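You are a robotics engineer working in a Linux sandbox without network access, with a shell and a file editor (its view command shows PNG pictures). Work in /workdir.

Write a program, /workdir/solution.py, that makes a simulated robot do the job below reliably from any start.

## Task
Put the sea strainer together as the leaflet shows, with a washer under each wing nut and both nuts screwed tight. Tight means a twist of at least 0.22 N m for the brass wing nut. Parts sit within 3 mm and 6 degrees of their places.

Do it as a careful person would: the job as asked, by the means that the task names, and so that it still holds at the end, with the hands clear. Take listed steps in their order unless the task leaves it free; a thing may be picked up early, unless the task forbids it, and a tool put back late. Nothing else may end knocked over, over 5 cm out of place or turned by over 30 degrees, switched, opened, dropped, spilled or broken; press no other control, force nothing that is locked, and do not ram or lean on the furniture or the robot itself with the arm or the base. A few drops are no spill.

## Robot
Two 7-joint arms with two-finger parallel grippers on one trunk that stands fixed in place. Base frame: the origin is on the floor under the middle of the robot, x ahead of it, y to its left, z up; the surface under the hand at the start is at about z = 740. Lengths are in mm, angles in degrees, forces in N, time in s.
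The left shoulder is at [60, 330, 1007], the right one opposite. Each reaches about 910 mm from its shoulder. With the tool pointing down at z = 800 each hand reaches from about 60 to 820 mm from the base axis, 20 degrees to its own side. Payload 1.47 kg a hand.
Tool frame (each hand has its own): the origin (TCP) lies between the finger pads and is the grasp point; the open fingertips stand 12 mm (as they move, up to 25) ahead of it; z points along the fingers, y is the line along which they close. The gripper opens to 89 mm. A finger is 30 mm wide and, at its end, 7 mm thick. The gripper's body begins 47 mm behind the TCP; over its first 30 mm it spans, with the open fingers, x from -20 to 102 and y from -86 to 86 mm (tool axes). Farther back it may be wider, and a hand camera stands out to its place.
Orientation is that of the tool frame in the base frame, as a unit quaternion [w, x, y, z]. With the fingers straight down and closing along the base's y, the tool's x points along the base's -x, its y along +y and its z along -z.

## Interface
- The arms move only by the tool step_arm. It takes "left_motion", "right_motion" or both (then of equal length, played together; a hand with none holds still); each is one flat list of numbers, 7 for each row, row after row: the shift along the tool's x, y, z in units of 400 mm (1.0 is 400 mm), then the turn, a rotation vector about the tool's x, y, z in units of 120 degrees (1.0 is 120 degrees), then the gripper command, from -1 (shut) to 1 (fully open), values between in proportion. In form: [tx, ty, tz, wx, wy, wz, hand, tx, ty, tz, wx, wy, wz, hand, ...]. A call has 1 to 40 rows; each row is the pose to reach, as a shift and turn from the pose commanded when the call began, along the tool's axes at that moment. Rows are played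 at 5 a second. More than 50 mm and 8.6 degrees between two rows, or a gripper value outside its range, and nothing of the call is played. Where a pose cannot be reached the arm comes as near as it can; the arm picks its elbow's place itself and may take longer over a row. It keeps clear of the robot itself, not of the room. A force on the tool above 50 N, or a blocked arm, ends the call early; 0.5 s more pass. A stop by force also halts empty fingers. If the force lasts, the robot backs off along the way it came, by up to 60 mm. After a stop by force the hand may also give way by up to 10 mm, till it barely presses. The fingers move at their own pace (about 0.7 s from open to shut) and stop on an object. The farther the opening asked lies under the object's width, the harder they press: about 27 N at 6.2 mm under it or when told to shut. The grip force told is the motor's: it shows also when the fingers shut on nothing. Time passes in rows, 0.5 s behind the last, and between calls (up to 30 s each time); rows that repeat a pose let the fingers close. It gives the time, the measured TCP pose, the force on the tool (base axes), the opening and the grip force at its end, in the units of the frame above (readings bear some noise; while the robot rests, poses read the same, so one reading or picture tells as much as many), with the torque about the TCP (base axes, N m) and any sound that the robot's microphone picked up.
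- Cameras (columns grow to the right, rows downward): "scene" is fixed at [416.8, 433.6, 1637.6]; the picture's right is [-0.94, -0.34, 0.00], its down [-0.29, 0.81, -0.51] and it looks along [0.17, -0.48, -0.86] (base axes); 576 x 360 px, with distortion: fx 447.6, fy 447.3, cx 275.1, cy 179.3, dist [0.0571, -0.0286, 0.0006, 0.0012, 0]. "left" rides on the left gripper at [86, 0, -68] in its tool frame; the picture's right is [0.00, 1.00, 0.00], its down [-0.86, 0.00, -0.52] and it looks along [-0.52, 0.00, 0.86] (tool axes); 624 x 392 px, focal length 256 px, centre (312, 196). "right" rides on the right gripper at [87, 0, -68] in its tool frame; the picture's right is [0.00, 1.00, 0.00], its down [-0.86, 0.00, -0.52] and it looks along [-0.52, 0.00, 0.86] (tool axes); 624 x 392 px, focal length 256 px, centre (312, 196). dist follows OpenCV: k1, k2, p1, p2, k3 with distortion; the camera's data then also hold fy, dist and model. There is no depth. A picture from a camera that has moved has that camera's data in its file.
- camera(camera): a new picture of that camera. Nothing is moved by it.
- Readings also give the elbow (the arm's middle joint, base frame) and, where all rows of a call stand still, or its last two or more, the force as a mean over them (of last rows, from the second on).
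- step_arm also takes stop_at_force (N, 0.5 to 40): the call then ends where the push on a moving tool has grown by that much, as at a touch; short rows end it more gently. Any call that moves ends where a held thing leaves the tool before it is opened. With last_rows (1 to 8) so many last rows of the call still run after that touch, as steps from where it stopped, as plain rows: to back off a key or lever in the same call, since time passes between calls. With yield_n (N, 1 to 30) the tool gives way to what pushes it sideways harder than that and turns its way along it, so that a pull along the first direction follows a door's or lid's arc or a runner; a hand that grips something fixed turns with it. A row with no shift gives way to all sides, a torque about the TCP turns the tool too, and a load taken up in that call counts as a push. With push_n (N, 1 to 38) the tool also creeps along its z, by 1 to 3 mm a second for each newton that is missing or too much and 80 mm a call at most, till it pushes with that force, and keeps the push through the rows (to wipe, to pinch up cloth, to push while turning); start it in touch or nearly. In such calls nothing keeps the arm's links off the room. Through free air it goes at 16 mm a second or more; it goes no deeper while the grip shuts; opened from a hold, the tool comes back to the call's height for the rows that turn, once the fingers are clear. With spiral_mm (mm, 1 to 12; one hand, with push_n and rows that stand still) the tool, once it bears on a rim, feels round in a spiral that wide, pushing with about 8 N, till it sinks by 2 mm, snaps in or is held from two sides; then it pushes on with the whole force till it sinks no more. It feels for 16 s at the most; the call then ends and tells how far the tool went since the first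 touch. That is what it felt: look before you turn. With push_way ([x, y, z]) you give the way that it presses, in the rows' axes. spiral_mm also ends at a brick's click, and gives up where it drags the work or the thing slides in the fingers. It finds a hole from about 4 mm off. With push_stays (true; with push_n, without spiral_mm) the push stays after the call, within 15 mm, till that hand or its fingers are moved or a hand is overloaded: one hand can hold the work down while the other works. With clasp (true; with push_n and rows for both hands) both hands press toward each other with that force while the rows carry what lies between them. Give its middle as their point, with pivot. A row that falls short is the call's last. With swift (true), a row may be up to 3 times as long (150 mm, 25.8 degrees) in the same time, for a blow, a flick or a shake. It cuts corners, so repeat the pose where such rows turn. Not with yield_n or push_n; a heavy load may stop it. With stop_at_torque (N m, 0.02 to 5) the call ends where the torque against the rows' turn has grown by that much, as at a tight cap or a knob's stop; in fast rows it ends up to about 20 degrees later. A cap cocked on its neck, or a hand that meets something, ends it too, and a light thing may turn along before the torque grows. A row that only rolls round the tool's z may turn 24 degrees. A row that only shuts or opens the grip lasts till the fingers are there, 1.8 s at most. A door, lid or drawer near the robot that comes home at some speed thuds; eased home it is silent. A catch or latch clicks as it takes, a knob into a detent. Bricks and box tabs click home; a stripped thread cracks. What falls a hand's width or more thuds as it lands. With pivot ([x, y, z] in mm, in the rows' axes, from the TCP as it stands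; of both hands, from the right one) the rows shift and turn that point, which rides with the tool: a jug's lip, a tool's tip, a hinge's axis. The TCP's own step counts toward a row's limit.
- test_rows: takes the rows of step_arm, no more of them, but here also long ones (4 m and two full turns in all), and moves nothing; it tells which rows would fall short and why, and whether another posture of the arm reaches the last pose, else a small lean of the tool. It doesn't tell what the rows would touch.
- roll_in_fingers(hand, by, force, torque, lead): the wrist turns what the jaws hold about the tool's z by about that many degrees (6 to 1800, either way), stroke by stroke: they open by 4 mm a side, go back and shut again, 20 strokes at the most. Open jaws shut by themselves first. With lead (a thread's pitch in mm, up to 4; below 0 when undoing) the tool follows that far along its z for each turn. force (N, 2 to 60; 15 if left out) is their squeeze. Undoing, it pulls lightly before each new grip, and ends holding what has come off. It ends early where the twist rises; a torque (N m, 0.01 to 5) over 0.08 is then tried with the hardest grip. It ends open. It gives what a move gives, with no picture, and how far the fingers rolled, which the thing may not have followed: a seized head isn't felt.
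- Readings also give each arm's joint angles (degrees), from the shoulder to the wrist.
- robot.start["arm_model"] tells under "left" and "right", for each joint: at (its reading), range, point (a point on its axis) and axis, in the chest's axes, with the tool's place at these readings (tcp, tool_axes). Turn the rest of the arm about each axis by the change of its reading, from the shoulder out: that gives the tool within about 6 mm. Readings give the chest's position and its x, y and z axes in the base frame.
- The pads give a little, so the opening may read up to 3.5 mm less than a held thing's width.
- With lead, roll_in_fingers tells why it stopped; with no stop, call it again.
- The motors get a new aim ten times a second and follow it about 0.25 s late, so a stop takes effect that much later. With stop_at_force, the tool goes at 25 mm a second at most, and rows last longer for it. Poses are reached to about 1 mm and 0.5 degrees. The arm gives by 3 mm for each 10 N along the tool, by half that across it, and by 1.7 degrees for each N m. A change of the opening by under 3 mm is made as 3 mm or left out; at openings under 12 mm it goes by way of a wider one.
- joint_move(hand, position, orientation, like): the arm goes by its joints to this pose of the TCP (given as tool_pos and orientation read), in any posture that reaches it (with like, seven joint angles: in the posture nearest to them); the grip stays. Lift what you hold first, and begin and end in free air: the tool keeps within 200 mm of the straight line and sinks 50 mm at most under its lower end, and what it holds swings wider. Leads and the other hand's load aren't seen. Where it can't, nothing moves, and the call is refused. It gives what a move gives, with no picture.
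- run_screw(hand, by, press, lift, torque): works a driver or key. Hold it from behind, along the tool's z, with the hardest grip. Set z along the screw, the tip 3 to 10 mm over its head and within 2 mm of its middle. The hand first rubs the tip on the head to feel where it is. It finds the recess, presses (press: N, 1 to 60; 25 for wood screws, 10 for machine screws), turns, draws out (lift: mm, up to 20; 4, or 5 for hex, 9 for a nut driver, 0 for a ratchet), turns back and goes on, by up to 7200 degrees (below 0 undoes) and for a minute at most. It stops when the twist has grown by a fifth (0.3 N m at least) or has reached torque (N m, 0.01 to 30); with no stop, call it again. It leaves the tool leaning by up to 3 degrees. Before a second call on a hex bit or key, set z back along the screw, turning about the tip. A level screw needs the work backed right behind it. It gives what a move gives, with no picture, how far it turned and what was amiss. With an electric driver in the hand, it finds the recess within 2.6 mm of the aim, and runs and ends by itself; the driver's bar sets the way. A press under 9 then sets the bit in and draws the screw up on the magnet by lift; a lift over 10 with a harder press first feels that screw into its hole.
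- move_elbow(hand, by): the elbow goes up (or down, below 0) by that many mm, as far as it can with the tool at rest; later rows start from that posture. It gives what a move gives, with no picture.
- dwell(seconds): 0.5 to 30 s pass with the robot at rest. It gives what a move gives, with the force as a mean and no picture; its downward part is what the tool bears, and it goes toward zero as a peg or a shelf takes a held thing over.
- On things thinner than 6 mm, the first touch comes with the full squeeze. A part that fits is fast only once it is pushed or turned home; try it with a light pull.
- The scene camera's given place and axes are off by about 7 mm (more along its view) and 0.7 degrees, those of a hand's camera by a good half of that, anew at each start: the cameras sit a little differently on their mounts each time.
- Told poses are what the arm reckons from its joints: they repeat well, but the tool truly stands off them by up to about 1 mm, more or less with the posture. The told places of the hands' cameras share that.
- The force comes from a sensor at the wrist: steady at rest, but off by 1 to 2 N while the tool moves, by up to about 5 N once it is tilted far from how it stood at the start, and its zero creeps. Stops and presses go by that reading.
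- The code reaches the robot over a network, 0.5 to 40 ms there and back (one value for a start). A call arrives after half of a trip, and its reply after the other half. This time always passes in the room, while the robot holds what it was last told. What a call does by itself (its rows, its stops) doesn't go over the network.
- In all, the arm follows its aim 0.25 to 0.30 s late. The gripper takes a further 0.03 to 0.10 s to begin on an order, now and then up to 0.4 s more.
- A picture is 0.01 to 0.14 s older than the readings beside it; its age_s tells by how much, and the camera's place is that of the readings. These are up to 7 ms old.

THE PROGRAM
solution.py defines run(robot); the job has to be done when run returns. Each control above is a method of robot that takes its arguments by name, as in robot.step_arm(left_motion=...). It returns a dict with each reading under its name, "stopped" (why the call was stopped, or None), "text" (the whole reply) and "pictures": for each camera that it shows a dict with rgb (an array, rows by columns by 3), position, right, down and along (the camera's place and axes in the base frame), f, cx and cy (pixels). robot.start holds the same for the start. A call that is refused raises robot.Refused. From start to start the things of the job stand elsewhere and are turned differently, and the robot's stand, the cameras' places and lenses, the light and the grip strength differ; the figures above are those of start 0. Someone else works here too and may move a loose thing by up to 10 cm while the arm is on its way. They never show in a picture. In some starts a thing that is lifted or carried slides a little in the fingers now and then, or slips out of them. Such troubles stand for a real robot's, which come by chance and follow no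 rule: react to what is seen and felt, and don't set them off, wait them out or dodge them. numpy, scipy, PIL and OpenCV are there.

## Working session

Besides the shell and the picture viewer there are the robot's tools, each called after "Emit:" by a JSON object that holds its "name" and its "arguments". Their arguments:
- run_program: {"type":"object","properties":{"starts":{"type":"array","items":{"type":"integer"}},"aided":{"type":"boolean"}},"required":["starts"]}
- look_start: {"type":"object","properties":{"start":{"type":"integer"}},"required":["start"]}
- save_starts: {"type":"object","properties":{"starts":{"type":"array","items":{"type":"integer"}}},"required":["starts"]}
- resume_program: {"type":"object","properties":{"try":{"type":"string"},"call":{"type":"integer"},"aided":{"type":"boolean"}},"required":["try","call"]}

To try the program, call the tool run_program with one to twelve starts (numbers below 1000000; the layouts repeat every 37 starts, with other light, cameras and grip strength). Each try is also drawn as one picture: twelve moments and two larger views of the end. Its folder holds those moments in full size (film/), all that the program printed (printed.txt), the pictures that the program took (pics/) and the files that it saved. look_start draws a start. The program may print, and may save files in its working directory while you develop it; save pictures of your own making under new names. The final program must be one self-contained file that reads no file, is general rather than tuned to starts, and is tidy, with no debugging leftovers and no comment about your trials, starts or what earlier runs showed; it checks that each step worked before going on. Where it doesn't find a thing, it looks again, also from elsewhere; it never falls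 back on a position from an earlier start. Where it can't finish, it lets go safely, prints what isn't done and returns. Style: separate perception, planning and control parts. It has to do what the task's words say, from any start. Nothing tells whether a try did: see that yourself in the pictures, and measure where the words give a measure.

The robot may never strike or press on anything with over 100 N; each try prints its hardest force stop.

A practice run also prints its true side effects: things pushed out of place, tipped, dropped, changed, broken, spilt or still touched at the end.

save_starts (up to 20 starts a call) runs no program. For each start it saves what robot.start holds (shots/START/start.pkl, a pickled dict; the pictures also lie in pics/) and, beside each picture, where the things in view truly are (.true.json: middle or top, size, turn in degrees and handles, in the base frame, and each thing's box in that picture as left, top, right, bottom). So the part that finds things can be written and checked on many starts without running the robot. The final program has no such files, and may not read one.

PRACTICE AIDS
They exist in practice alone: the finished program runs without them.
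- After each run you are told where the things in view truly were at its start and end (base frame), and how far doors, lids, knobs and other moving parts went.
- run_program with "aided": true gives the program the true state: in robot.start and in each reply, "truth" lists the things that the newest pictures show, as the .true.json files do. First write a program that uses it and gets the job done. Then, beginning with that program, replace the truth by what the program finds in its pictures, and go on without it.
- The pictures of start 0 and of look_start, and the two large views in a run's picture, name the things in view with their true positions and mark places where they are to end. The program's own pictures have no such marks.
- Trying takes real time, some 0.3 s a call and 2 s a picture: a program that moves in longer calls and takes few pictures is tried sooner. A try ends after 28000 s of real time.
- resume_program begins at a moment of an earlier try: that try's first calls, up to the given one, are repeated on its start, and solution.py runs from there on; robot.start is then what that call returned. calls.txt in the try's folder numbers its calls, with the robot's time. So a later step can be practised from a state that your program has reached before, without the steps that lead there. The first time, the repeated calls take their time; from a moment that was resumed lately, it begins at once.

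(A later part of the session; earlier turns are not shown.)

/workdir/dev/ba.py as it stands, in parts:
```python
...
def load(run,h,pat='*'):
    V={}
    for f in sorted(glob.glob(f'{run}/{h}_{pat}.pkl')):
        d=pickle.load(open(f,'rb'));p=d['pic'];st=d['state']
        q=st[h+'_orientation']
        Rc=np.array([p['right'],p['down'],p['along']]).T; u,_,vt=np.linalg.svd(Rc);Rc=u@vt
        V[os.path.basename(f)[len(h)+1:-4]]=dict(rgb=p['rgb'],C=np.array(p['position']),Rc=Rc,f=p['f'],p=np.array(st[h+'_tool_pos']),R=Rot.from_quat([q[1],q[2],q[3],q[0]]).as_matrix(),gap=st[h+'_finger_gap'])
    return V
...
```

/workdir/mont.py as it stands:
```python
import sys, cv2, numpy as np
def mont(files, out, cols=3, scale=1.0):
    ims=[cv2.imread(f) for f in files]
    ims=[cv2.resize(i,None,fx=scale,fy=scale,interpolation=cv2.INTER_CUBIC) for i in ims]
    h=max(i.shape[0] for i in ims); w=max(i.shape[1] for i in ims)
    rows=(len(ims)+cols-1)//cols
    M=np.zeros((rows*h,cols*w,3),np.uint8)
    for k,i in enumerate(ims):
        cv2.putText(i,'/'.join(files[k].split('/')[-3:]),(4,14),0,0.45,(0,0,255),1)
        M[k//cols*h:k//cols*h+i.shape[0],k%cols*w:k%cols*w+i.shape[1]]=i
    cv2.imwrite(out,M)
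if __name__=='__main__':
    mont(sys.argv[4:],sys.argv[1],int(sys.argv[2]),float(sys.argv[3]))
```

```bash
cd /workdir; cat dev/ba.py | head -80; cat dev/g0.py
```

```text
import pickle,glob,numpy as np,cv2,sys,os
from scipy.spatial.transform import Rotation as Rot
from scipy.optimize import least_squares
from scipy.sparse import lil_matrix
np.set_printoptions(precision=2,suppress=True,linewidth=200)
def load(run,h,pat='*'):
    V={}
    for f in sorted(glob.glob(f'{run}/{h}_{pat}.pkl')):
        d=pickle.load(open(f,'rb'));p=d['pic'];st=d['state']
        q=st[h+'_orientation']
        Rc=np.array([p['right'],p['down'],p['along']]).T; u,_,vt=np.linalg.svd(Rc);Rc=u@vt
        V[os.path.basename(f)[len(h)+1:-4]]=dict(rgb=p['rgb'],C=np.array(p['position']),Rc=Rc,f=p['f'],p=np.array(st[h+'_tool_pos']),R=Rot.from_quat([q[1],q[2],q[3],q[0]]).as_matrix(),gap=st[h+'_finger_gap'])
    return V
def proj(C,R,f,P,c=(311.5,195.5)):
    Q=(P-C)@R; return Q[...,:2]/Q[...,2:]*f+c
if __name__=='__main__':
  run=sys.argv[1]
  for h in ['left','right']:
    V=load(run,h); names=[n for n in V if not n.startswith('fing')]
    m=np.array([v['R'].T@(v['C']-v['p']) for v in V.values()]); print(h,'mount',m.mean(0),m.std(0))
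    rr=np.array([Rot.from_matrix(v['R'].T@v['Rc']).as_rotvec(degrees=True) for v in V.values()]);print(rr.mean(0),rr.std(0))
    # features on the table plane, matched in rectified views
    res=1.0; gx,gy=np.meshgrid(np.arange(300,850,res),np.arange(-400,400,res),indexing='ij'); G=np.stack([gx,gy,np.full_like(gx,742)],-1)
    obs=[];pts=[]
    sift=cv2.SIFT_create(contrastThreshold=0.02)
    K={}
    for n in names:
        v=V[n]; g=cv2.cvtColor(v['rgb'],cv2.COLOR_RGB2GRAY); g2=cv2.resize(g,None,fx=2,fy=2,interpolation=cv2.INTER_CUBIC)
        k,d=sift.detectAndCompute(g2,None); K[n]=((np.array([a.pt for a in k])-0.25+0.5)/2-0.5,d)
    bf=cv2.BFMatcher()
    def ray(v,uv): 
        d=np.c_[(uv-(311.5,195.5))/v['f'],np.ones(len(uv))]@v['Rc'].T; return d/np.linalg.norm(d,axis=1)[:,None]
    M=[]
    for i,a in enumerate(names):
        for b in names[i+1:]:
            ms=[m for m,n2 in bf.knnMatch(K[a][1],K[b][1],k=2) if m.distance<0.7*n2.distance]
            if not ms: continue
            ua=K[a][0][[m.queryIdx for m in ms]];ub=K[b][0][[m.trainIdx for m in ms]]
            da,db=ray(V[a],ua),ray(V[b],ub); w=V[b]['C']-V[a]['C']; c=(da*db).sum(1)
            s=((da@w)-c*(db@w))/(1-c*c+1e-9); t=(c*(da@w)-(db@w))/(1-c*c+1e-9)
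            Pa=V[a]['C']+da*s[:,None];Pb=V[b]['C']+db*t[:,None]
            ok=(np.linalg.norm(Pa-Pb,axis=1)<12)&(s>80)&(t>80)&(s<600)&(t<600)&(c<0.99)&(Pa[:,2]>720)&(np.linalg.norm(ua-ub,axis=1)>5)
            for j in np.where(ok)[0]: M.append((names.index(a),names.index(b),*ua[j],*ub[j]))
    M=np.array(M);print(len(M))
    C=np.array([V[n]['C'] for n in names]);RC=np.array([V[n]['Rc'] for n in names]);ia=M[:,0].astype(int);ib=M[:,1].astype(int)
    def cams(x,full):
        C2=C+RC@x[:3]; R2=RC@Rot.from_rotvec(np.radians(x[3:6])).as_matrix()
        if full: e=x[7:].reshape(-1,6); C2=C2+e[:,:3]; R2=R2@Rot.from_rotvec(np.radians(e[:,3:])).as_matrix()
        return C2,R2
    def resid(x,full,ret=False):
        C2,R2=cams(x,full); f=256.1+x[6]
        def rays(i,uv):
            d=np.einsum('nij,nj->ni',R2[i],np.c_[(uv-(311.5,195.5))/f,np.ones(len(uv))]);return d/np.linalg.norm(d,axis=1)[:,None]
        da,db=rays(ia,M[:,2:4]),rays(ib,M[:,4:6]);w=C2[ib]-C2[ia];n=np.cross(da,db);n/=np.linalg.norm(n,axis=1)[:,None];c=(da*db).sum(1)
        s=((da*w).sum(1)-c*(db*w).sum(1))/(1-c*c);t=(c*(da*w).sum(1)-(db*w).sum(1))/(1-c*c)
        r=(n*w).sum(1)/np.hypot(s,t)*f
        if ret: return r,C2[ia]+da*s[:,None]
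        pr=[x[:3]/4*.3,x[3:6]/.4*.3,x[6:7]/2*.3]
        if full: pr.append((x[7:].reshape(-1,6)/[.4,.4,.4,.05,.05,.05]).ravel()*.3)
        return np.concatenate([r,*pr])
    s=least_squares(resid,np.zeros(7),args=(False,),loss='soft_l1',f_scale=1);s=least_squares(resid,s.x,args=(False,),loss='cauchy',f_scale=.4)
    r,P=resid(s.x,False,True);print('handeye',s.x,'med',np.median(abs(r)),'sd',np.sqrt(np.diag(np.linalg.inv(s.jac.T@s.jac)))*.3)
    z=P[(abs(r)<.5)&(P[:,2]<755),2]; print('z',np.percentile(z,[10,25,50,75,90]))
    s2=least_squares(resid,np.r_[s.x,np.zeros(6*len(names))],args=(True,),loss='cauchy',f_scale=.4)
    r,P=resid(s2.x,True,True);print('full',s2.x[:7],np.median(abs(r)),s2.x[7:].reshape(-1,6).std(0))
    pickle.dump(s.x,open(f'{run}/he_{h}.pk','wb'))
# offline geometry measuring
import sys; sys.path.insert(0,'/workdir/dev')
from ba import *
def circle(r,c=(0,0),n=40,a0=0,a1=360,end=False):
    a=np.radians(np.linspace(a0,a1,n,endpoint=end)); return np.c_[c[0]+r*np.cos(a),c[1]+r*np.sin(a)]
def rrect(w,h,r,c=(0,0),n=5):
    return np.vstack([circle(r,(c[0]+sx*(w/2-r),c[1]+sy*(h/2-r)),n,a,a+90,True) for sx,sy,a in [(1,1,0),(-1,1,90),(-1,-1,180),(1,-1,270)]])
def prism(loops,z0,z1,top=None,R=np.eye(3),t=(0,0,0)):
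    top=top or loops
    f=lambda L,z:np.c_[L,np.full(len(L),z)]@R.T+t
    return [(f(a,z0),f(b,z1)) for a,b in zip(loops,top)],R[:,2]
class Shape:
    def __init__(s,solids):
        V=[];E=[];NA=[];NB=[];s.caps=[];Q=[];n=0;G=[]
        for gi,(walls,up) in enumerate(solids):
            lo_c=[];hi_c=[]
            for lo,hi in walls:
                k=len(lo);i=np.arange(k);j=(i+1)%k
                w=np.cross(lo[j]-lo+hi[j]-hi,hi-lo);U=np.tile(up,(k,1))
                V+=[lo,hi];E+=[np.c_[i,j]+n,np.c_[i,j]+n+k,np.c_[j,j+k]+n];NA+=[w,w,w];NB+=[-U,U,w[j]];G+=[gi]*(3*k)
                Q.append(np.c_[i,j,j+k,i+k]+n);lo_c.append(i+n);hi_c.append(i+n+k);n+=2*k
            s.caps+=[lo_c,hi_c]
        s.V=np.vstack(V);s.E=np.vstack(E);s.NA=np.vstack(NA);s.NB=np.vstack(NB);s.Q=np.vstack(Q);s.G=np.array(G)
    def mask(s,uv,shape,S=3):
        m=np.zeros((shape[0]*S,shape[1]*S),np.uint8);p=np.round(np.clip((uv+.5)*S-.5,-2e4,2e4)*16).astype(np.int32)
        for c in s.caps: cv2.fillPoly(m,[p[i] for i in c],1,shift=4)
        for q in s.Q: cv2.fillConvexPoly(m,p[q],1,shift=4)
        return m
    def contour(s,uv,eye,shape,step=2,occl=None):
        d=eye-s.V[s.E[:,0]];sel=np.where(((d*s.NA).sum(1)>0)!=((d*s.NB).sum(1)>0))[0];e=s.E[sel]
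        L=np.linalg.norm(uv[e[:,1]]-uv[e[:,0]],axis=1);L=np.minimum(L,600);cum=np.r_[0,np.cumsum(L)];a=np.arange(step/2,cum[-1],step);k=np.searchsorted(cum,a,side='right')-1
        fr=((a-cum[k])/L[k])[:,None];e=e[k];p=uv[e[:,0]]*(1-fr)+uv[e[:,1]]*fr;t=uv[e[:,1]]-uv[e[:,0]];t/=np.linalg.norm(t,axis=1)[:,None];n=np.c_[t[:,1],-t[:,0]]
        m=s.mask(uv,shape)
        def at(m,q):
            i=np.round((q+.5)*3-.5).astype(int);return m[np.clip(i[:,1],0,m.shape[0]-1),np.clip(i[:,0],0,m.shape[1]-1)]>0
        A,B=at(m,p+n*1.0),at(m,p-n*1.0);n[A]*=-1
        ok=(A!=B)&~at(m,p+n*2.5)&(p>4).all(1)&(p<np.array(shape[::-1])-5).all(1)
        if occl is not None: ok&=~occl[np.clip(p[:,1].astype(int),0,shape[0]-1),np.clip(p[:,0].astype(int),0,shape[1]-1)]
        return e[ok],fr[ok],p[ok],n[ok]
def sample(img,p):
    return cv2.remap(img,p[...,0].astype(np.float32),p[...,1].astype(np.float32),cv2.INTER_LINEAR,borderMode=cv2.BORDER_REPLICATE)
def edges(img,p,n,k):
    s=np.arange(-k-1.5,k+1.51,.5);t=np.c_[-n[:,1],n[:,0]]
    pr=sum(sample(img,(p+t*o)[:,None]+n[:,None]*s[None,:,None]) for o in(-1,0,1))/3
    g=pr[:,4:]-pr[:,:-4];g=np.linalg.norm(g,axis=2) if g.ndim==3 else g; s=s[2:-2]
    i=np.argmax((g*np.exp(-.5*(s/k/1.2)**2))[:,1:-1],1)+1;r=np.arange(len(p));a,b,c=g[r,i-1],g[r,i],g[r,i+1]
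    ok=(b>=a)&(b>=c)
    return s[i]+.5*np.clip(.5*(a-c)/(a-2*b+c-1e-9),-1,1),b*ok
def getviews(run,h,he=None):
    V=load(run,h);x=pickle.load(open(f'{run}/he_{h}.pk','rb')) if he is None else he
    for v in V.values():
        v['C']=v['C']+v['Rc']@x[:3];v['Rc']=v['Rc']@Rot.from_rotvec(np.radians(x[3:6])).as_matrix();v['img']=v['rgb'].astype(np.float32)
        v['occl']=cv2.dilate(((v['rgb'].max(2)<45)&(np.arange(392)[:,None]>215)).astype(np.uint8),np.ones((9,9)))>0
    return V
def pose(x): return Rot.from_euler('xyz',[x[4],x[5],x[3]],degrees=True).as_matrix(),x[:3]
def fit(build,par,free,x0,sx,views,ks=(6,4,3,2,2,1.5),perview=0.,out=None,occl=True,thr=12,zoom=3):
    par=dict(par);x=np.array(x0,float);sx=np.array(sx,float);nv=len(views)
    z=np.r_[x,[par[k] for k in free],np.zeros(3*nv)];z0=z.copy();sz=np.r_[sx,np.full(len(free),3.),np.full(3*nv,perview+1e-4)]
    def un(z): return build(**{**par,**dict(zip(free,z[6:]))})
    for k in ks:
        sh=un(z);R,t=pose(z);O=[]
        for i,v in enumerate(views):
            ti=t+z[6+len(free)+3*i:][:3]
            uv=proj(v['C'],v['Rc'],v['f'],sh.V@R.T+ti);e,fr,p,n=sh.contour(uv,R.T@(v['C']-ti),(392,624),occl=v['occl'] if occl else None)
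            d,w=edges(v['img'],p,n,k);ok=w>thr;O.append((e[ok],fr[ok],(p+n*d[:,None])[ok],n[ok],np.minimum(w[ok]/40,1)))
        def res(z):
            Vv=un(z).V;R,t=pose(z);r=[]
            for i,(v,(e,fr,q,n,w)) in enumerate(zip(views,O)):
                P=(Vv[e[:,0]]*(1-fr)+Vv[e[:,1]]*fr)@R.T+t+z[6+len(free)+3*i:][:3];r.append(((proj(v['C'],v['Rc'],v['f'],P)-q)*n).sum(1))
            return np.concatenate(r)
        W=np.concatenate([o[4] for o in O])
        r=res(z);J=np.array([(res(z+np.eye(len(z))[j]*.01)-r)/.01 for j in range(len(z))]).T;dz=np.zeros(len(z))
        for it in range(6):
            rr=r+J@dz;w=W/(1+(rr/(k/3))**2);H=J.T@(J*w[:,None])+np.diag(4/sz**2);dz-=np.linalg.solve(H,J.T@(w*rr)+4*(z+dz-z0)/sz**2)
        z=z+dz
    print('pose',z[:6],{k:round(v,2) for k,v in zip(free,z[6:].tolist())},'med',np.median(abs(rr)).round(2),len(rr))
    if perview: print('perview',z[6+len(free):].reshape(-1,3).T)
    if out:
        T=[];sh=un(z);R,t=pose(z)
        for i,v in enumerate(views):
            ti=t+z[6+len(free)+3*i:][:3];uv=proj(v['C'],v['Rc'],v['f'],sh.V@R.T+ti);e,fr,p,n=sh.contour(uv,R.T@(v['C']-ti),(392,624),step=1.5)
            c=(uv.min(0)+uv.max(0))/2;hs=(uv.max(0)-uv.min(0)).max()/2+8;sc=zoom*50/hs
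            im=cv2.warpAffine(v['rgb'][...,::-1],np.array([[sc,0,zoom*50-c[0]*sc],[0,sc,zoom*50-c[1]*sc]]),(zoom*100,zoom*100),flags=cv2.INTER_CUBIC);im=(255*(im/255.)**.75).astype(np.uint8)
            for q in (p-c)*sc+zoom*50: cv2.circle(im,tuple(np.round(q).astype(int)),1,(0,0,255),-1)
            T.append(im)
        cols=18//zoom
        while len(T)%cols and len(T)>cols:T.append(T[0]*0)
        cv2.imwrite(out,np.vstack([np.hstack(T[i:i+cols]) for i in range(0,len(T),cols)]))
    return z,{**par,**dict(zip(free,z[6:].tolist()))}
Ry90=Rot.from_euler('y',90,degrees=True).as_matrix()
```

```bash
cd /workdir; cat dev/g1.py dev/g2.py | head -120; ls shots/0/pics runs/007_start3 | head -100; cat shots/0/pics/000_scene.true.json | head -c 3000
```

```text
from g0 import *
run='runs/005_start3'
L=getviews(run,'left');Rr=getviews(run,'right')
def body(pw,ph,br,fr,f0,f1,lw,ll,lr,l0,l1,sy,sr,sh,bz,bz2,bl,brr,hr,hl,lipr,liph):
    S=[prism([rrect(pw,pw,3)],0,ph),prism([circle(br)],ph,f0),prism([circle(fr)],f0,f1),prism([circle(lipr)],f1,liph),prism([rrect(lw,2*ll,lr)],l0,l1)]
    S+=[prism([circle(sr,(0,s*sy),16)],l1,sh) for s in(1,-1)]
    for s,z in((1,bz),(-1,bz2)):
        a,b=sorted([s*36,s*bl]);c,d=sorted([s*36,s*hl])
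        S+=[prism([circle(brr,n=20)],a,b,R=Ry90,t=(0,0,z)),prism([circle(hr,n=6,a0=0,a1=360)],c,d,R=Ry90,t=(0,0,z))]
    return Shape(S)
par=dict(pw=104,ph=6,br=40,fr=48,f0=70,f1=80,lw=24,ll=80,lr=10,l0=70,l1=80,sy=68,sr=4,sh=118,bz=49,bz2=30,bl=82,brr=12,hr=18,hl=50,lipr=37.5,liph=84)
vs=[v for n,v in L.items() if n.startswith(('body','side'))]
z,par=fit(body,par,list(par),[570,10,740,0,0,0],[3,3,2,1,.1,.1],vs,ks=(6,4,3,2,2,1.5,1.5),perview=.5)
vs=[v for n,v in Rr.items() if n.startswith(('body','side'))]
z,par=fit(body,par,list(par),[570,10,740,0,0,0],[3,3,2,1,.1,.1],vs,perview=.5)
def seal(ro,ri,h): return Shape([prism([circle(ro,n=60),circle(ri,n=60)[::-1]],0,h)])
p=dict(ro=46,ri=38,h=5);fit(seal,p,list(p),[511,219,740,0,0,0],[3,3,1,.01,.1,.1],[L[f'seal{i}'] for i in range(4)],perview=.3,out='v/a1.png',zoom=4)
def yoke(ro,ri,h,w,l,hy,hr):
    a=np.degrees(np.arcsin(w/2/ro))
    o=np.vstack([circle(w/2,(l-w/2,0),11,-90,90,True),circle(ro,n=22,a0=a,a1=180-a,end=True),circle(w/2,(w/2-l,0),11,90,270,True),circle(ro,n=22,a0=180+a,a1=360-a,end=True)])
    return Shape([prism([o,circle(ri)[::-1],circle(hr,(hy,0),20)[::-1],circle(hr,(-hy,0),20)[::-1]],-h/2,h/2)])
p=dict(ro=35,ri=25,h=8,w=24,l=80,hy=68,hr=5);fit(yoke,p,list(p),[657,-225,752,-97,0,0],[3,3,1,2,.5,.5],[Rr[f'yoke{i}'] for i in range(3)]+[Rr['wash2']],perview=.3,out='v/a2.png',zoom=4)
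def wash(ro,ri,h): return Shape([prism([circle(ro),circle(ri,n=20)[::-1]],-h/2,h/2)])
p=dict(ro=12,ri=4.3,h=2);fit(wash,p,list(p),[585,-198,749,0,0,0],[3,3,1,.01,.1,.1],[Rr[k] for k in ['yoke0','yoke1','wash0','wash2']],ks=(3,3,2,2,1.5),perview=.3,out='v/a3.png',zoom=4,thr=8)
from g0 import *
run='runs/005_start3'
L=getviews(run,'left');Rr=getviews(run,'right')
def lid(ro,z0,z1,rd,rt,h): return Shape([prism([circle(32)],0,z0),prism([circle(ro,n=60)],z0,z1),prism([circle(rd)],z1,h,top=[circle(rt)])])
p=dict(ro=46,z0=6,z1=11,rd=26,rt=25,h=36);fit(lid,p,list(p),[359,149,740,0,0,0],[3,3,.3,.01,.1,.1],[L[f'lid{i}'] for i in range(4)]+[L[k] for k in ['seal1','seal3','basket0','basket2']],perview=.3,out='v/a1.png',zoom=4,thr=8)
def bask(r0,r1,h,rr,rh,tw,tt,t0,t1): return Shape([prism([circle(r0)],0,h-rh,top=[circle(r1)]),prism([circle(rr)],h-rh,h),prism([rrect(tw,tt,1.5,n=3)],t0,t1)])
p=dict(r0=30,r1=31,h=66,rr=33.5,rh=3,tw=28,tt=6,t0=68,t1=86);fit(bask,p,list(p),[360,34,740,130,0,0],[3,3,.3,3,.1,.1],[L[k] for k in ['basket0','basket1','basket2','basket3','lid0','lid2','lid3','seal2']],perview=.3,out='v/a2.png',zoom=4,thr=8)
Rx90=Rot.from_euler('x',90,degrees=True).as_matrix()
def nut(r0,r1,h,t,**w):
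    W=np.array([[w[f'x{i}'],w[f'z{i}']] for i in range(8)])
    return Shape([prism([circle(r0,n=24)],-11,h-11,top=[circle(r1,n=24)]),prism([W-[0,11]],-t/2,t/2,R=Rx90),prism([((W-[0,11])*[-1,1])[::-1]],-t/2,t/2,R=Rx90)])
W=[(7.5,1),(15,6),(19,14),(19.5,18),(18,21),(15,22),(11,20),(7,10)]
p=dict(r0=9,r1=8,h=11,t=4,**{f'x{i}':w[0] for i,w in enumerate(W)},**{f'z{i}':w[1] for i,w in enumerate(W)})
vs=[Rr[f'nut{i}'] for i in range(4)]
for v in vs:
    f=v['img'];v['img']=60*np.log((f[...,:1]+8)/(f[...,2:]+8))*np.ones(3,np.float32)*1.5
z,_=fit(nut,p,[],[429,-101,749,-169,90,0],[2,2,.3,3,2,2],vs,thr=8)
fit(nut,p,list(p),z[:6],[2,2,.5,3,2,2],vs,perview=.2,out='v/a3.png',zoom=4,thr=8)
runs/007_start3:
basket_done.pkl
basket_done.png
basket_held.pkl
basket_held.png
basket_in.pkl
basket_in.png
basket_over.pkl
basket_over.png
calls.txt
film
film.png
lid_done.pkl
lid_done.png
lid_held.pkl
lid_held.png
lid_in.pkl
lid_in.png
lid_over.pkl
lid_over.png
pics
printed.txt
seal_done.pkl
seal_done.png
seal_grip.pkl
seal_grip.png
seal_held.pkl
seal_held.png
seal_in.pkl
seal_in.png
seal_over.pkl
seal_over.png
solution.py
yoke_held.pkl
yoke_held.png
yoke_in.pkl
yoke_in.png
yoke_over.pkl
yoke_over.png

shots/0/pics:
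000_left.json
000_left.png
000_left.true.json
000_right.json
000_right.png
000_right.true.json
000_scene.json
000_scene.png
000_scene.true.json
{"time_s": 0.0, "things": [{"name": "strainer basket", "centre": [493.0, 207.0, 783.0], "size": [67.0, 67.0, 86.0], "yaw": -100.0, "tilt": 0, "foot_top_z": [740.0, 826.0], "box": [257, 278, 293, 319]}, {"name": "lid seal", "centre": [678.0, 221.0, 750.0], "size": [92.0, 92.0, 5.0], "yaw": -88.0, "tilt": 10, "foot_top_z": [740.0, 760.0], "box": [164, 257, 210, 299]}, {"name": "clear lid", "centre": [654.0, 86.0, 758.0], "size": [92.0, 92.0, 36.0], "yaw": 75.0, "tilt": 0, "foot_top_z": [740.0, 776.0], "box": [202, 204, 245, 244]}, {"name": "lid yoke", "centre": [750.0, -266.0, 749.0], "size": [160.0, 70.0, 8.0], "yaw": -99.0, "tilt": 4, "foot_top_z": [739.0, 759.0], "box": [225, 73, 261, 120]}, {"name": "steel washer", "centre": [635.0, -192.0, 749.0], "size": [24.0, 24.0, 2.0], "yaw": -90.0, "tilt": 0, "foot_top_z": [748.0, 750.0], "box": [271, 126, 280, 134]}, {"name": "steel washer", "centre": [635.0, -248.0, 749.0], "size": [24.0, 24.0, 2.0], "yaw": -90.0, "tilt": 0, "foot_top_z": [748.0, 750.0], "box": [278, 109, 288, 117]}, {"name": "brass wing nut", "centre": [731.0, -95.0, 749.0], "size": [39.0, 18.0, 22.0], "yaw": -9.0, "tilt": 90, "foot_top_z": [740.0, 758.0], "box": [217, 144, 233, 155]}, {"name": "brass wing nut", "centre": [609.0, -131.0, 749.0], "size": [39.0, 18.0, 22.0], "yaw": -23.0, "tilt": 90, "foot_top_z": [740.0, 758.0], "box": [273, 145, 286, 158]}]}
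```

View /workdir/start0/pics/000_scene.png

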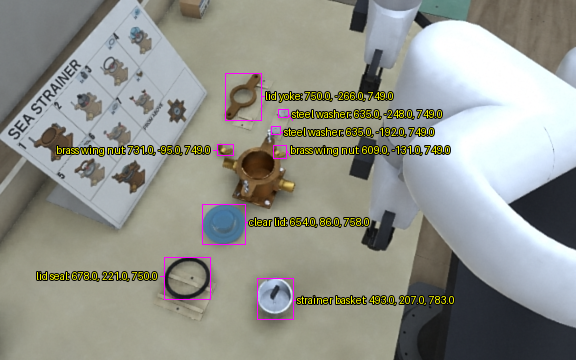

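```bash
cd /workdir; ls runs/005_start3/*.png | xargs -n1 basename | tr '\n' ' '; python mont.py v/m.png 3 1 runs/005_start3/left_body0.png runs/005_start3/left_seal1.png runs/005_start3/left_basket2.png runs/005_start3/right_wash0.png runs/005_start3/right_nut1.png runs/005_start3/right_yoke1.png runs/007_start3/lid_over.png runs/007_start3/yoke_over.png runs/007_start3/seal_over.png
```

```text
film.png left_basket0.png left_basket1.png left_basket2.png left_basket3.png left_body0.png left_body1.png left_body10.png left_body2.png left_body3.png left_body4.png left_body5.png left_body6.png left_body7.png left_body8.png left_body9.png left_fing0.png left_fing15.png left_fing30.png left_fing50.png left_fing70.png left_fing89.png left_lid0.png left_lid1.png left_lid2.png left_lid3.png left_seal0.png left_seal1.png left_seal2.png left_seal3.png left_side0.png left_side1.png left_side2.png left_side3.png right_body0.png right_body1.png right_body10.png right_body2.png right_body3.png right_body4.png right_body5.png right_body6.png right_body7.png right_body8.png right_body9.png right_fing0.png right_fing15.png right_fing30.png right_fing50.png right_fing70.png right_fing89.png right_nut0.png right_nut1.png right_nut2.png right_nut3.png right_side0.png right_side1.png right_side2.png right_side3.png right_wash0.png right_wash2.png right_yoke0.png right_yoke1.png right_yoke2.png 
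```

View /workdir/v/m.png

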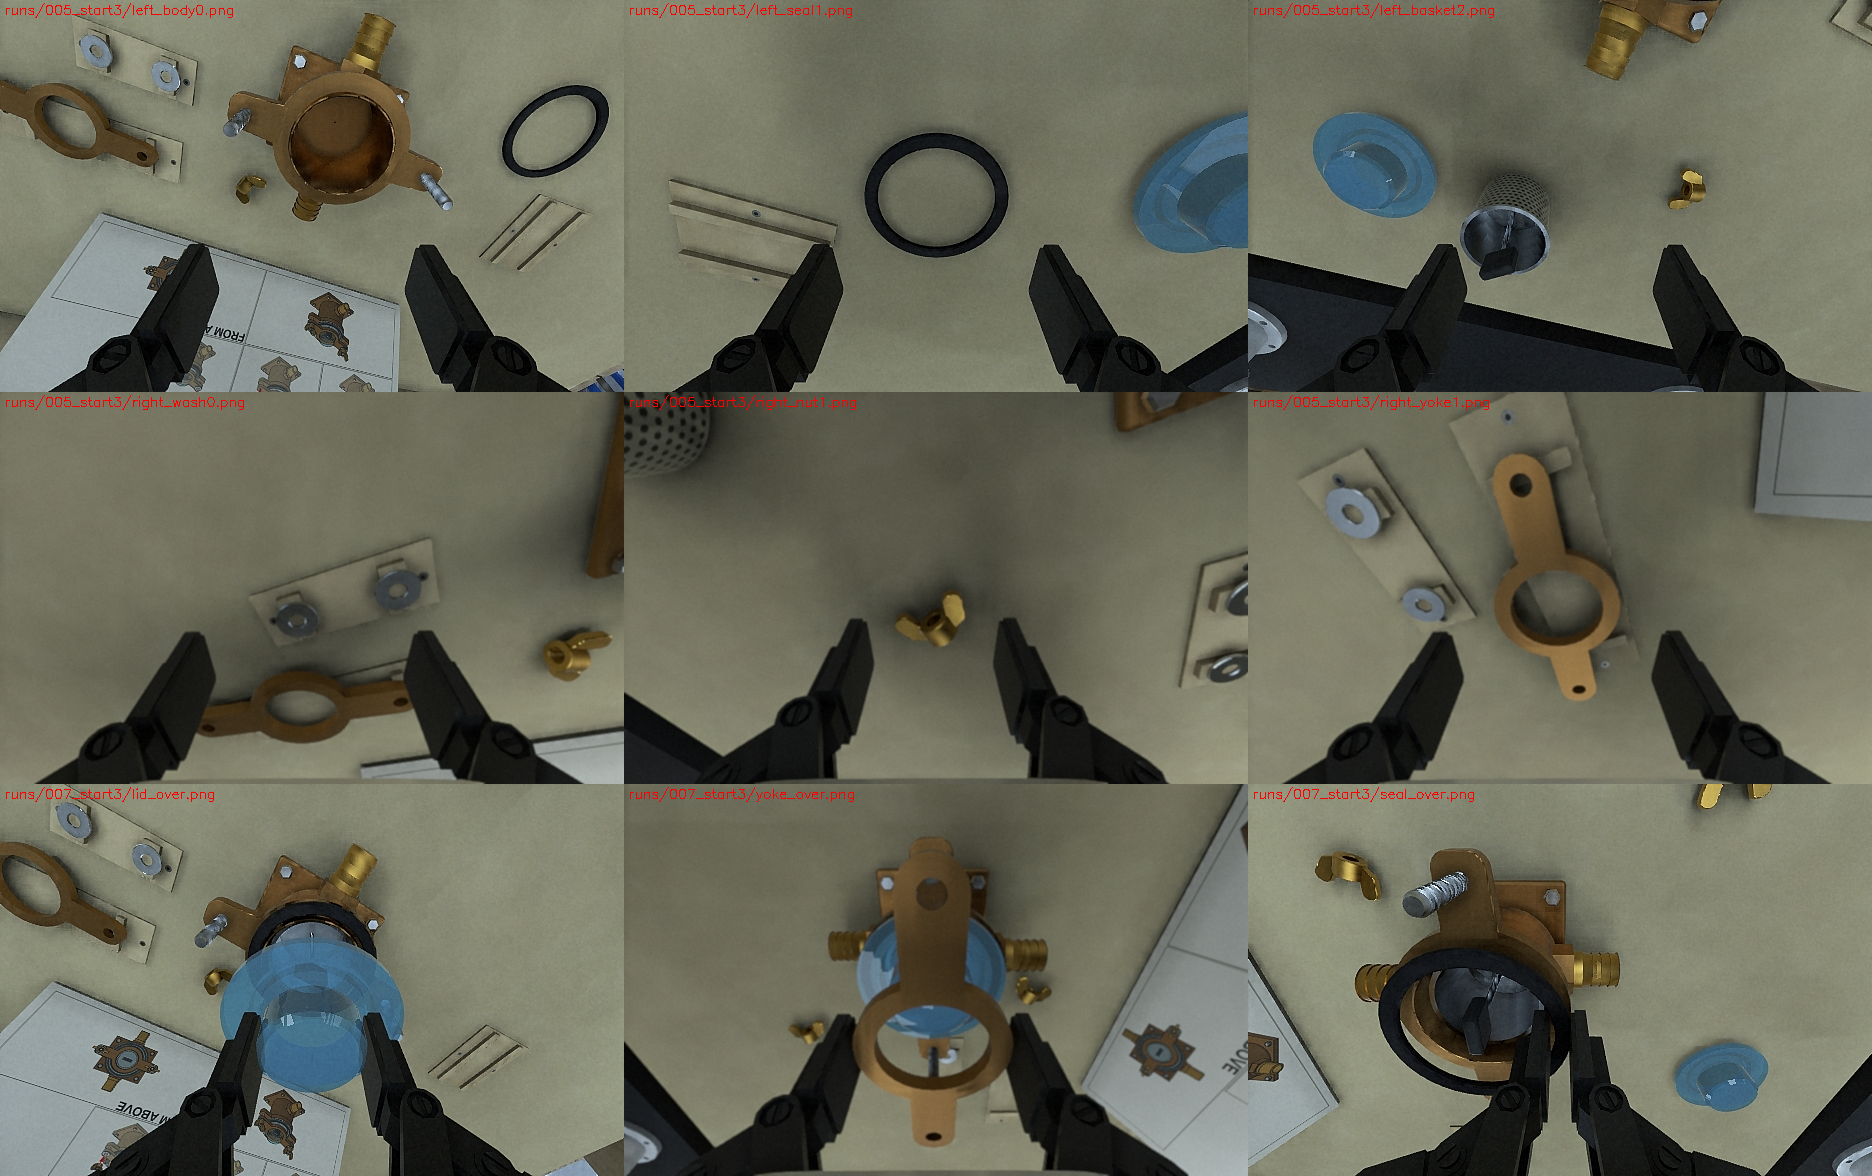

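```bash
cd /workdir; cat > dev/lay.py <<'E'
import json,glob,numpy as np
def truth(n):
    T={}
    for c in ('scene','left','right'):
        for t in json.load(open(f'/workdir/shots/{n}/pics/000_{c}.true.json'))['things']:
            T[(t['name'],tuple(t.get('centre',t.get('top',[0]))))]=t
    return list(T.values())
if __name__=='__main__':
  for n in range(37):
    T=truth(n);s=f'{n:2d} '
    for k in ['basket','seal','clear','yoke','washer','nut','leaflet']:
        for t in T:
            if k in t['name']:
                c=t['centre'];s+=f"{k[0:2]}({c[0]:.0f},{c[1]:.0f}"+(f",{t['yaw']:.0f}" if k in('yoke','nut','leaflet') else '')+(f"/{t['tilt']}" if t['tilt'] not in(0,90) else '')+') '
    print(s)
E
python dev/lay.py
```

```text
 0 ba(493,207) se(678,221/10) cl(654,86) yo(750,-266,-99/4) wa(635,-192) wa(635,-248) nu(731,-95,-9) nu(609,-131,-23) 
 1 ba(584,-43) se(667,-300) cl(724,-174) yo(624,211,98) wa(717,143) wa(715,198) nu(525,95,-99) nu(561,35,163) le(392,-10,89) 
 2 ba(607,138) se(561,277/6) cl(377,-78) yo(663,-212,-91/7) wa(585,-192) wa(585,-248) nu(434,42,84) nu(397,-246,-59) 
 3 ba(410,8) se(511,219) cl(359,149) yo(657,-225,-97) wa(585,-142) wa(585,-198) nu(669,-50,154) nu(429,-101,-169) 
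 4 ba(589,-146) se(620,217) cl(722,57) yo(831,-308,-58/5) wa(685,-242) wa(685,-298) nu(577,-62,129) nu(605,-294,140) 
 5 ba(734,-101) se(688,132) cl(495,238) yo(718,-246,-82) wa(635,-192) wa(635,-248) nu(491,-35,-13) nu(910,-233,-106) 
 6 ba(444,-158) se(602,210) cl(409,139) yo(682,-113,-88/4) wa(585,-142) wa(585,-198) nu(541,-276,140) nu(448,30,175) 
 7 ba(414,-11) se(590,312/8) cl(499,168) yo(715,-203,-85/3) wa(585,-142) wa(585,-198) nu(496,-149,44) nu(529,-314,129) 
 8 ba(729,70) se(620,151/7) cl(716,-70) yo(705,-235,-114/10) wa(584,-241) wa(585,-298) nu(438,-169,110) nu(489,-293,103) 
 9 ba(611,143) se(547,289) cl(732,99) yo(716,-307,-93/6) wa(635,-192) wa(635,-247) nu(485,131,110) nu(839,-278,148) 
10 ba(474,201) se(509,310) cl(665,136) yo(653,-245,-93/10) wa(585,-142) wa(585,-198) nu(480,87,-125) nu(721,-53,-113) 
11 ba(456,151) se(603,131) cl(730,113) yo(752,-187,-73/8) wa(634,-194) wa(629,-248) nu(447,-76,96) nu(495,-12,-76) 
12 ba(454,191) se(496,364) cl(636,276) yo(675,-109,-93) wa(585,-42) wa(585,-98) nu(524,-212,141) nu(497,15,145) 
13 ba(410,194) se(535,384/6) cl(649,204) yo(686,-80,-90/5) wa(581,-94) wa(576,-148) nu(705,45,-7) nu(389,-177,-75) 
14 ba(518,90) se(639,279/6) cl(632,139) yo(685,-230,-90/3) wa(585,-192) wa(585,-248) nu(674,53,-158) nu(457,-179,107) 
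15 ba(465,290) se(621,365) cl(466,153) yo(700,-190,-93/9) wa(585,-92) wa(585,-148) nu(557,-38,-158) nu(732,-47,-164) 
16 ba(447,-176) se(501,264) cl(476,59) yo(667,-310,-97) wa(585,-192) wa(585,-248) nu(521,-359,-45) nu(474,-287,66) 
17 ba(436,-117) se(596,346/6) cl(644,132) yo(705,-105,-57/3) wa(589,-141) wa(585,-198) nu(386,-17,-41) nu(672,27,176) 
18 ba(470,-9) se(754,178) cl(707,-115) yo(718,-335,-77/3) wa(585,-242) wa(585,-298) nu(687,7,49) nu(469,-181,-124) 
19 ba(527,167) se(568,329/6) cl(708,122) yo(717,-203,-81/3) wa(585,-142) wa(585,-198) nu(548,-275,-95) nu(421,81,-79) 
20 ba(492,44) se(567,308) cl(680,144) yo(717,-242,-97/3) wa(631,-144) wa(642,-200) nu(547,-33,95) nu(523,-177,-95) 
21 ba(768,85) se(630,160/5) cl(522,-30) yo(757,-259,-90/8) wa(685,-242) wa(685,-298) nu(645,-183,-6) nu(527,-202,-171) 
22 ba(775,56) se(652,234) cl(454,5) yo(717,-192,-91/3) wa(637,-93) wa(635,-148) nu(512,-159,-161) nu(564,-230,83) 
23 ba(599,204) se(711,294/6) cl(753,112) yo(744,-162,-85/12) wa(635,-92) wa(635,-148) nu(443,38,161) nu(394,-37,-24) 
24 ba(564,148) se(683,184/1) cl(698,47) yo(785,-311,-86) wa(635,-242) wa(636,-296) nu(494,-244,33) nu(565,-340,-46) 
25 ba(680,226) se(757,371/6) cl(463,155) yo(730,-56,-82/7) wa(627,-42) wa(638,-98) nu(525,-14,-74) nu(546,-131,19) 
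26 ba(413,145) se(717,257) cl(664,107) yo(699,-139,-66/8) wa(585,-142) wa(585,-198) nu(519,-267,42) nu(386,-229,16) 
27 ba(418,217) se(572,171/6) cl(732,10) yo(726,-278,-111/3) wa(585,-242) wa(585,-298) nu(411,26,-70) nu(565,23,-9) 
28 ba(695,-10) se(529,254/2) cl(665,114) yo(692,-178,-85/11) wa(585,-142) wa(585,-198) nu(481,-149,-159) nu(513,-288,56) 
29 ba(495,49) se(784,262) cl(486,217) yo(715,-245,-91) wa(629,-195) wa(640,-248) nu(485,-40,33) nu(439,-198,59) 
30 ba(453,113) se(515,418) cl(705,155) yo(701,-129,-112/4) wa(585,-42) wa(585,-98) nu(449,-78,-56) nu(512,-169,-110) 
31 ba(503,-215) se(499,246) cl(677,34) yo(684,-249,-92/8) wa(585,-242) wa(585,-298) nu(542,25,-33) nu(696,-74,-146) 
32 ba(366,84) se(571,344/5) cl(647,149) yo(690,-190,-67/4) wa(583,-143) wa(585,-198) nu(492,-135,-48) nu(470,-268,170) 
33 ba(537,270) se(542,423/6) cl(420,103) yo(675,-55,-72) wa(585,-42) wa(585,-98) nu(541,-226,-66) nu(481,-145,-7) 
34 ba(553,29) se(664,451/7) cl(543,284) yo(744,-80,-92/11) wa(635,-42) wa(635,-98) nu(749,52,38) nu(422,-41,-137) 
35 ba(481,104) se(538,229) cl(726,82) yo(714,-150,-60/4) wa(594,-90) wa(585,-148) nu(475,-245,90) nu(379,64,-19) 
36 ba(648,24) se(663,296) cl(426,157) yo(727,-118,-116/7) wa(585,-42) wa(585,-98) nu(409,2,-11) nu(659,169,-23) 
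```

```bash
cd /workdir; python - <<'E'
import pickle,numpy as np,cv2,json
ims=[]
for n in [0,1,2,4,5,9,12,18,21,22,24,25,29,31,34,36]:
    s=pickle.load(open(f'shots/{n}/start.pkl','rb'))
    p=s['pictures']['scene']
    if n==0: print(s.keys(),{k:v for k,v in p.items() if k!='rgb'})
    ims.append(cv2.putText(p['rgb'][...,::-1].copy(),str(n),(5,25),0,1,(0,0,255),2))
cv2.imwrite('v/m.png',cv2.resize(np.vstack([np.hstack(ims[i:i+4]) for i in range(0,16,4)]),None,fx=.85,fy=.85,interpolation=cv2.INTER_AREA))
E
```

```text
dict_keys(['stopped', 'text', 'clock', 'left_tool_pos', 'left_orientation', 'left_force', 'left_torque', 'left_finger_gap', 'left_grip_force', 'left_joint angles', 'left_elbow', 'right_tool_pos', 'right_orientation', 'right_force', 'right_torque', 'right_finger_gap', 'right_grip_force', 'right_joint angles', 'right_elbow', 'chest position', 'chest axes', 'pictures', 'arm_model']) {'position': array([ 416.8,  433.6, 1637.6]), 'right': array([-0.9422, -0.3351,  0.    ]), 'down': array([-0.2886,  0.8114, -0.5083]), 'along': array([ 0.1704, -0.4789, -0.8612]), 'f': 447.6, 'cx': 275.1, 'cy': 179.3, 'fy': 447.3, 'dist': array([ 0.0571, -0.0286,  0.0006,  0.0012,  0.    ]), 'model': 'radial', 'age_s': 0.048}
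```

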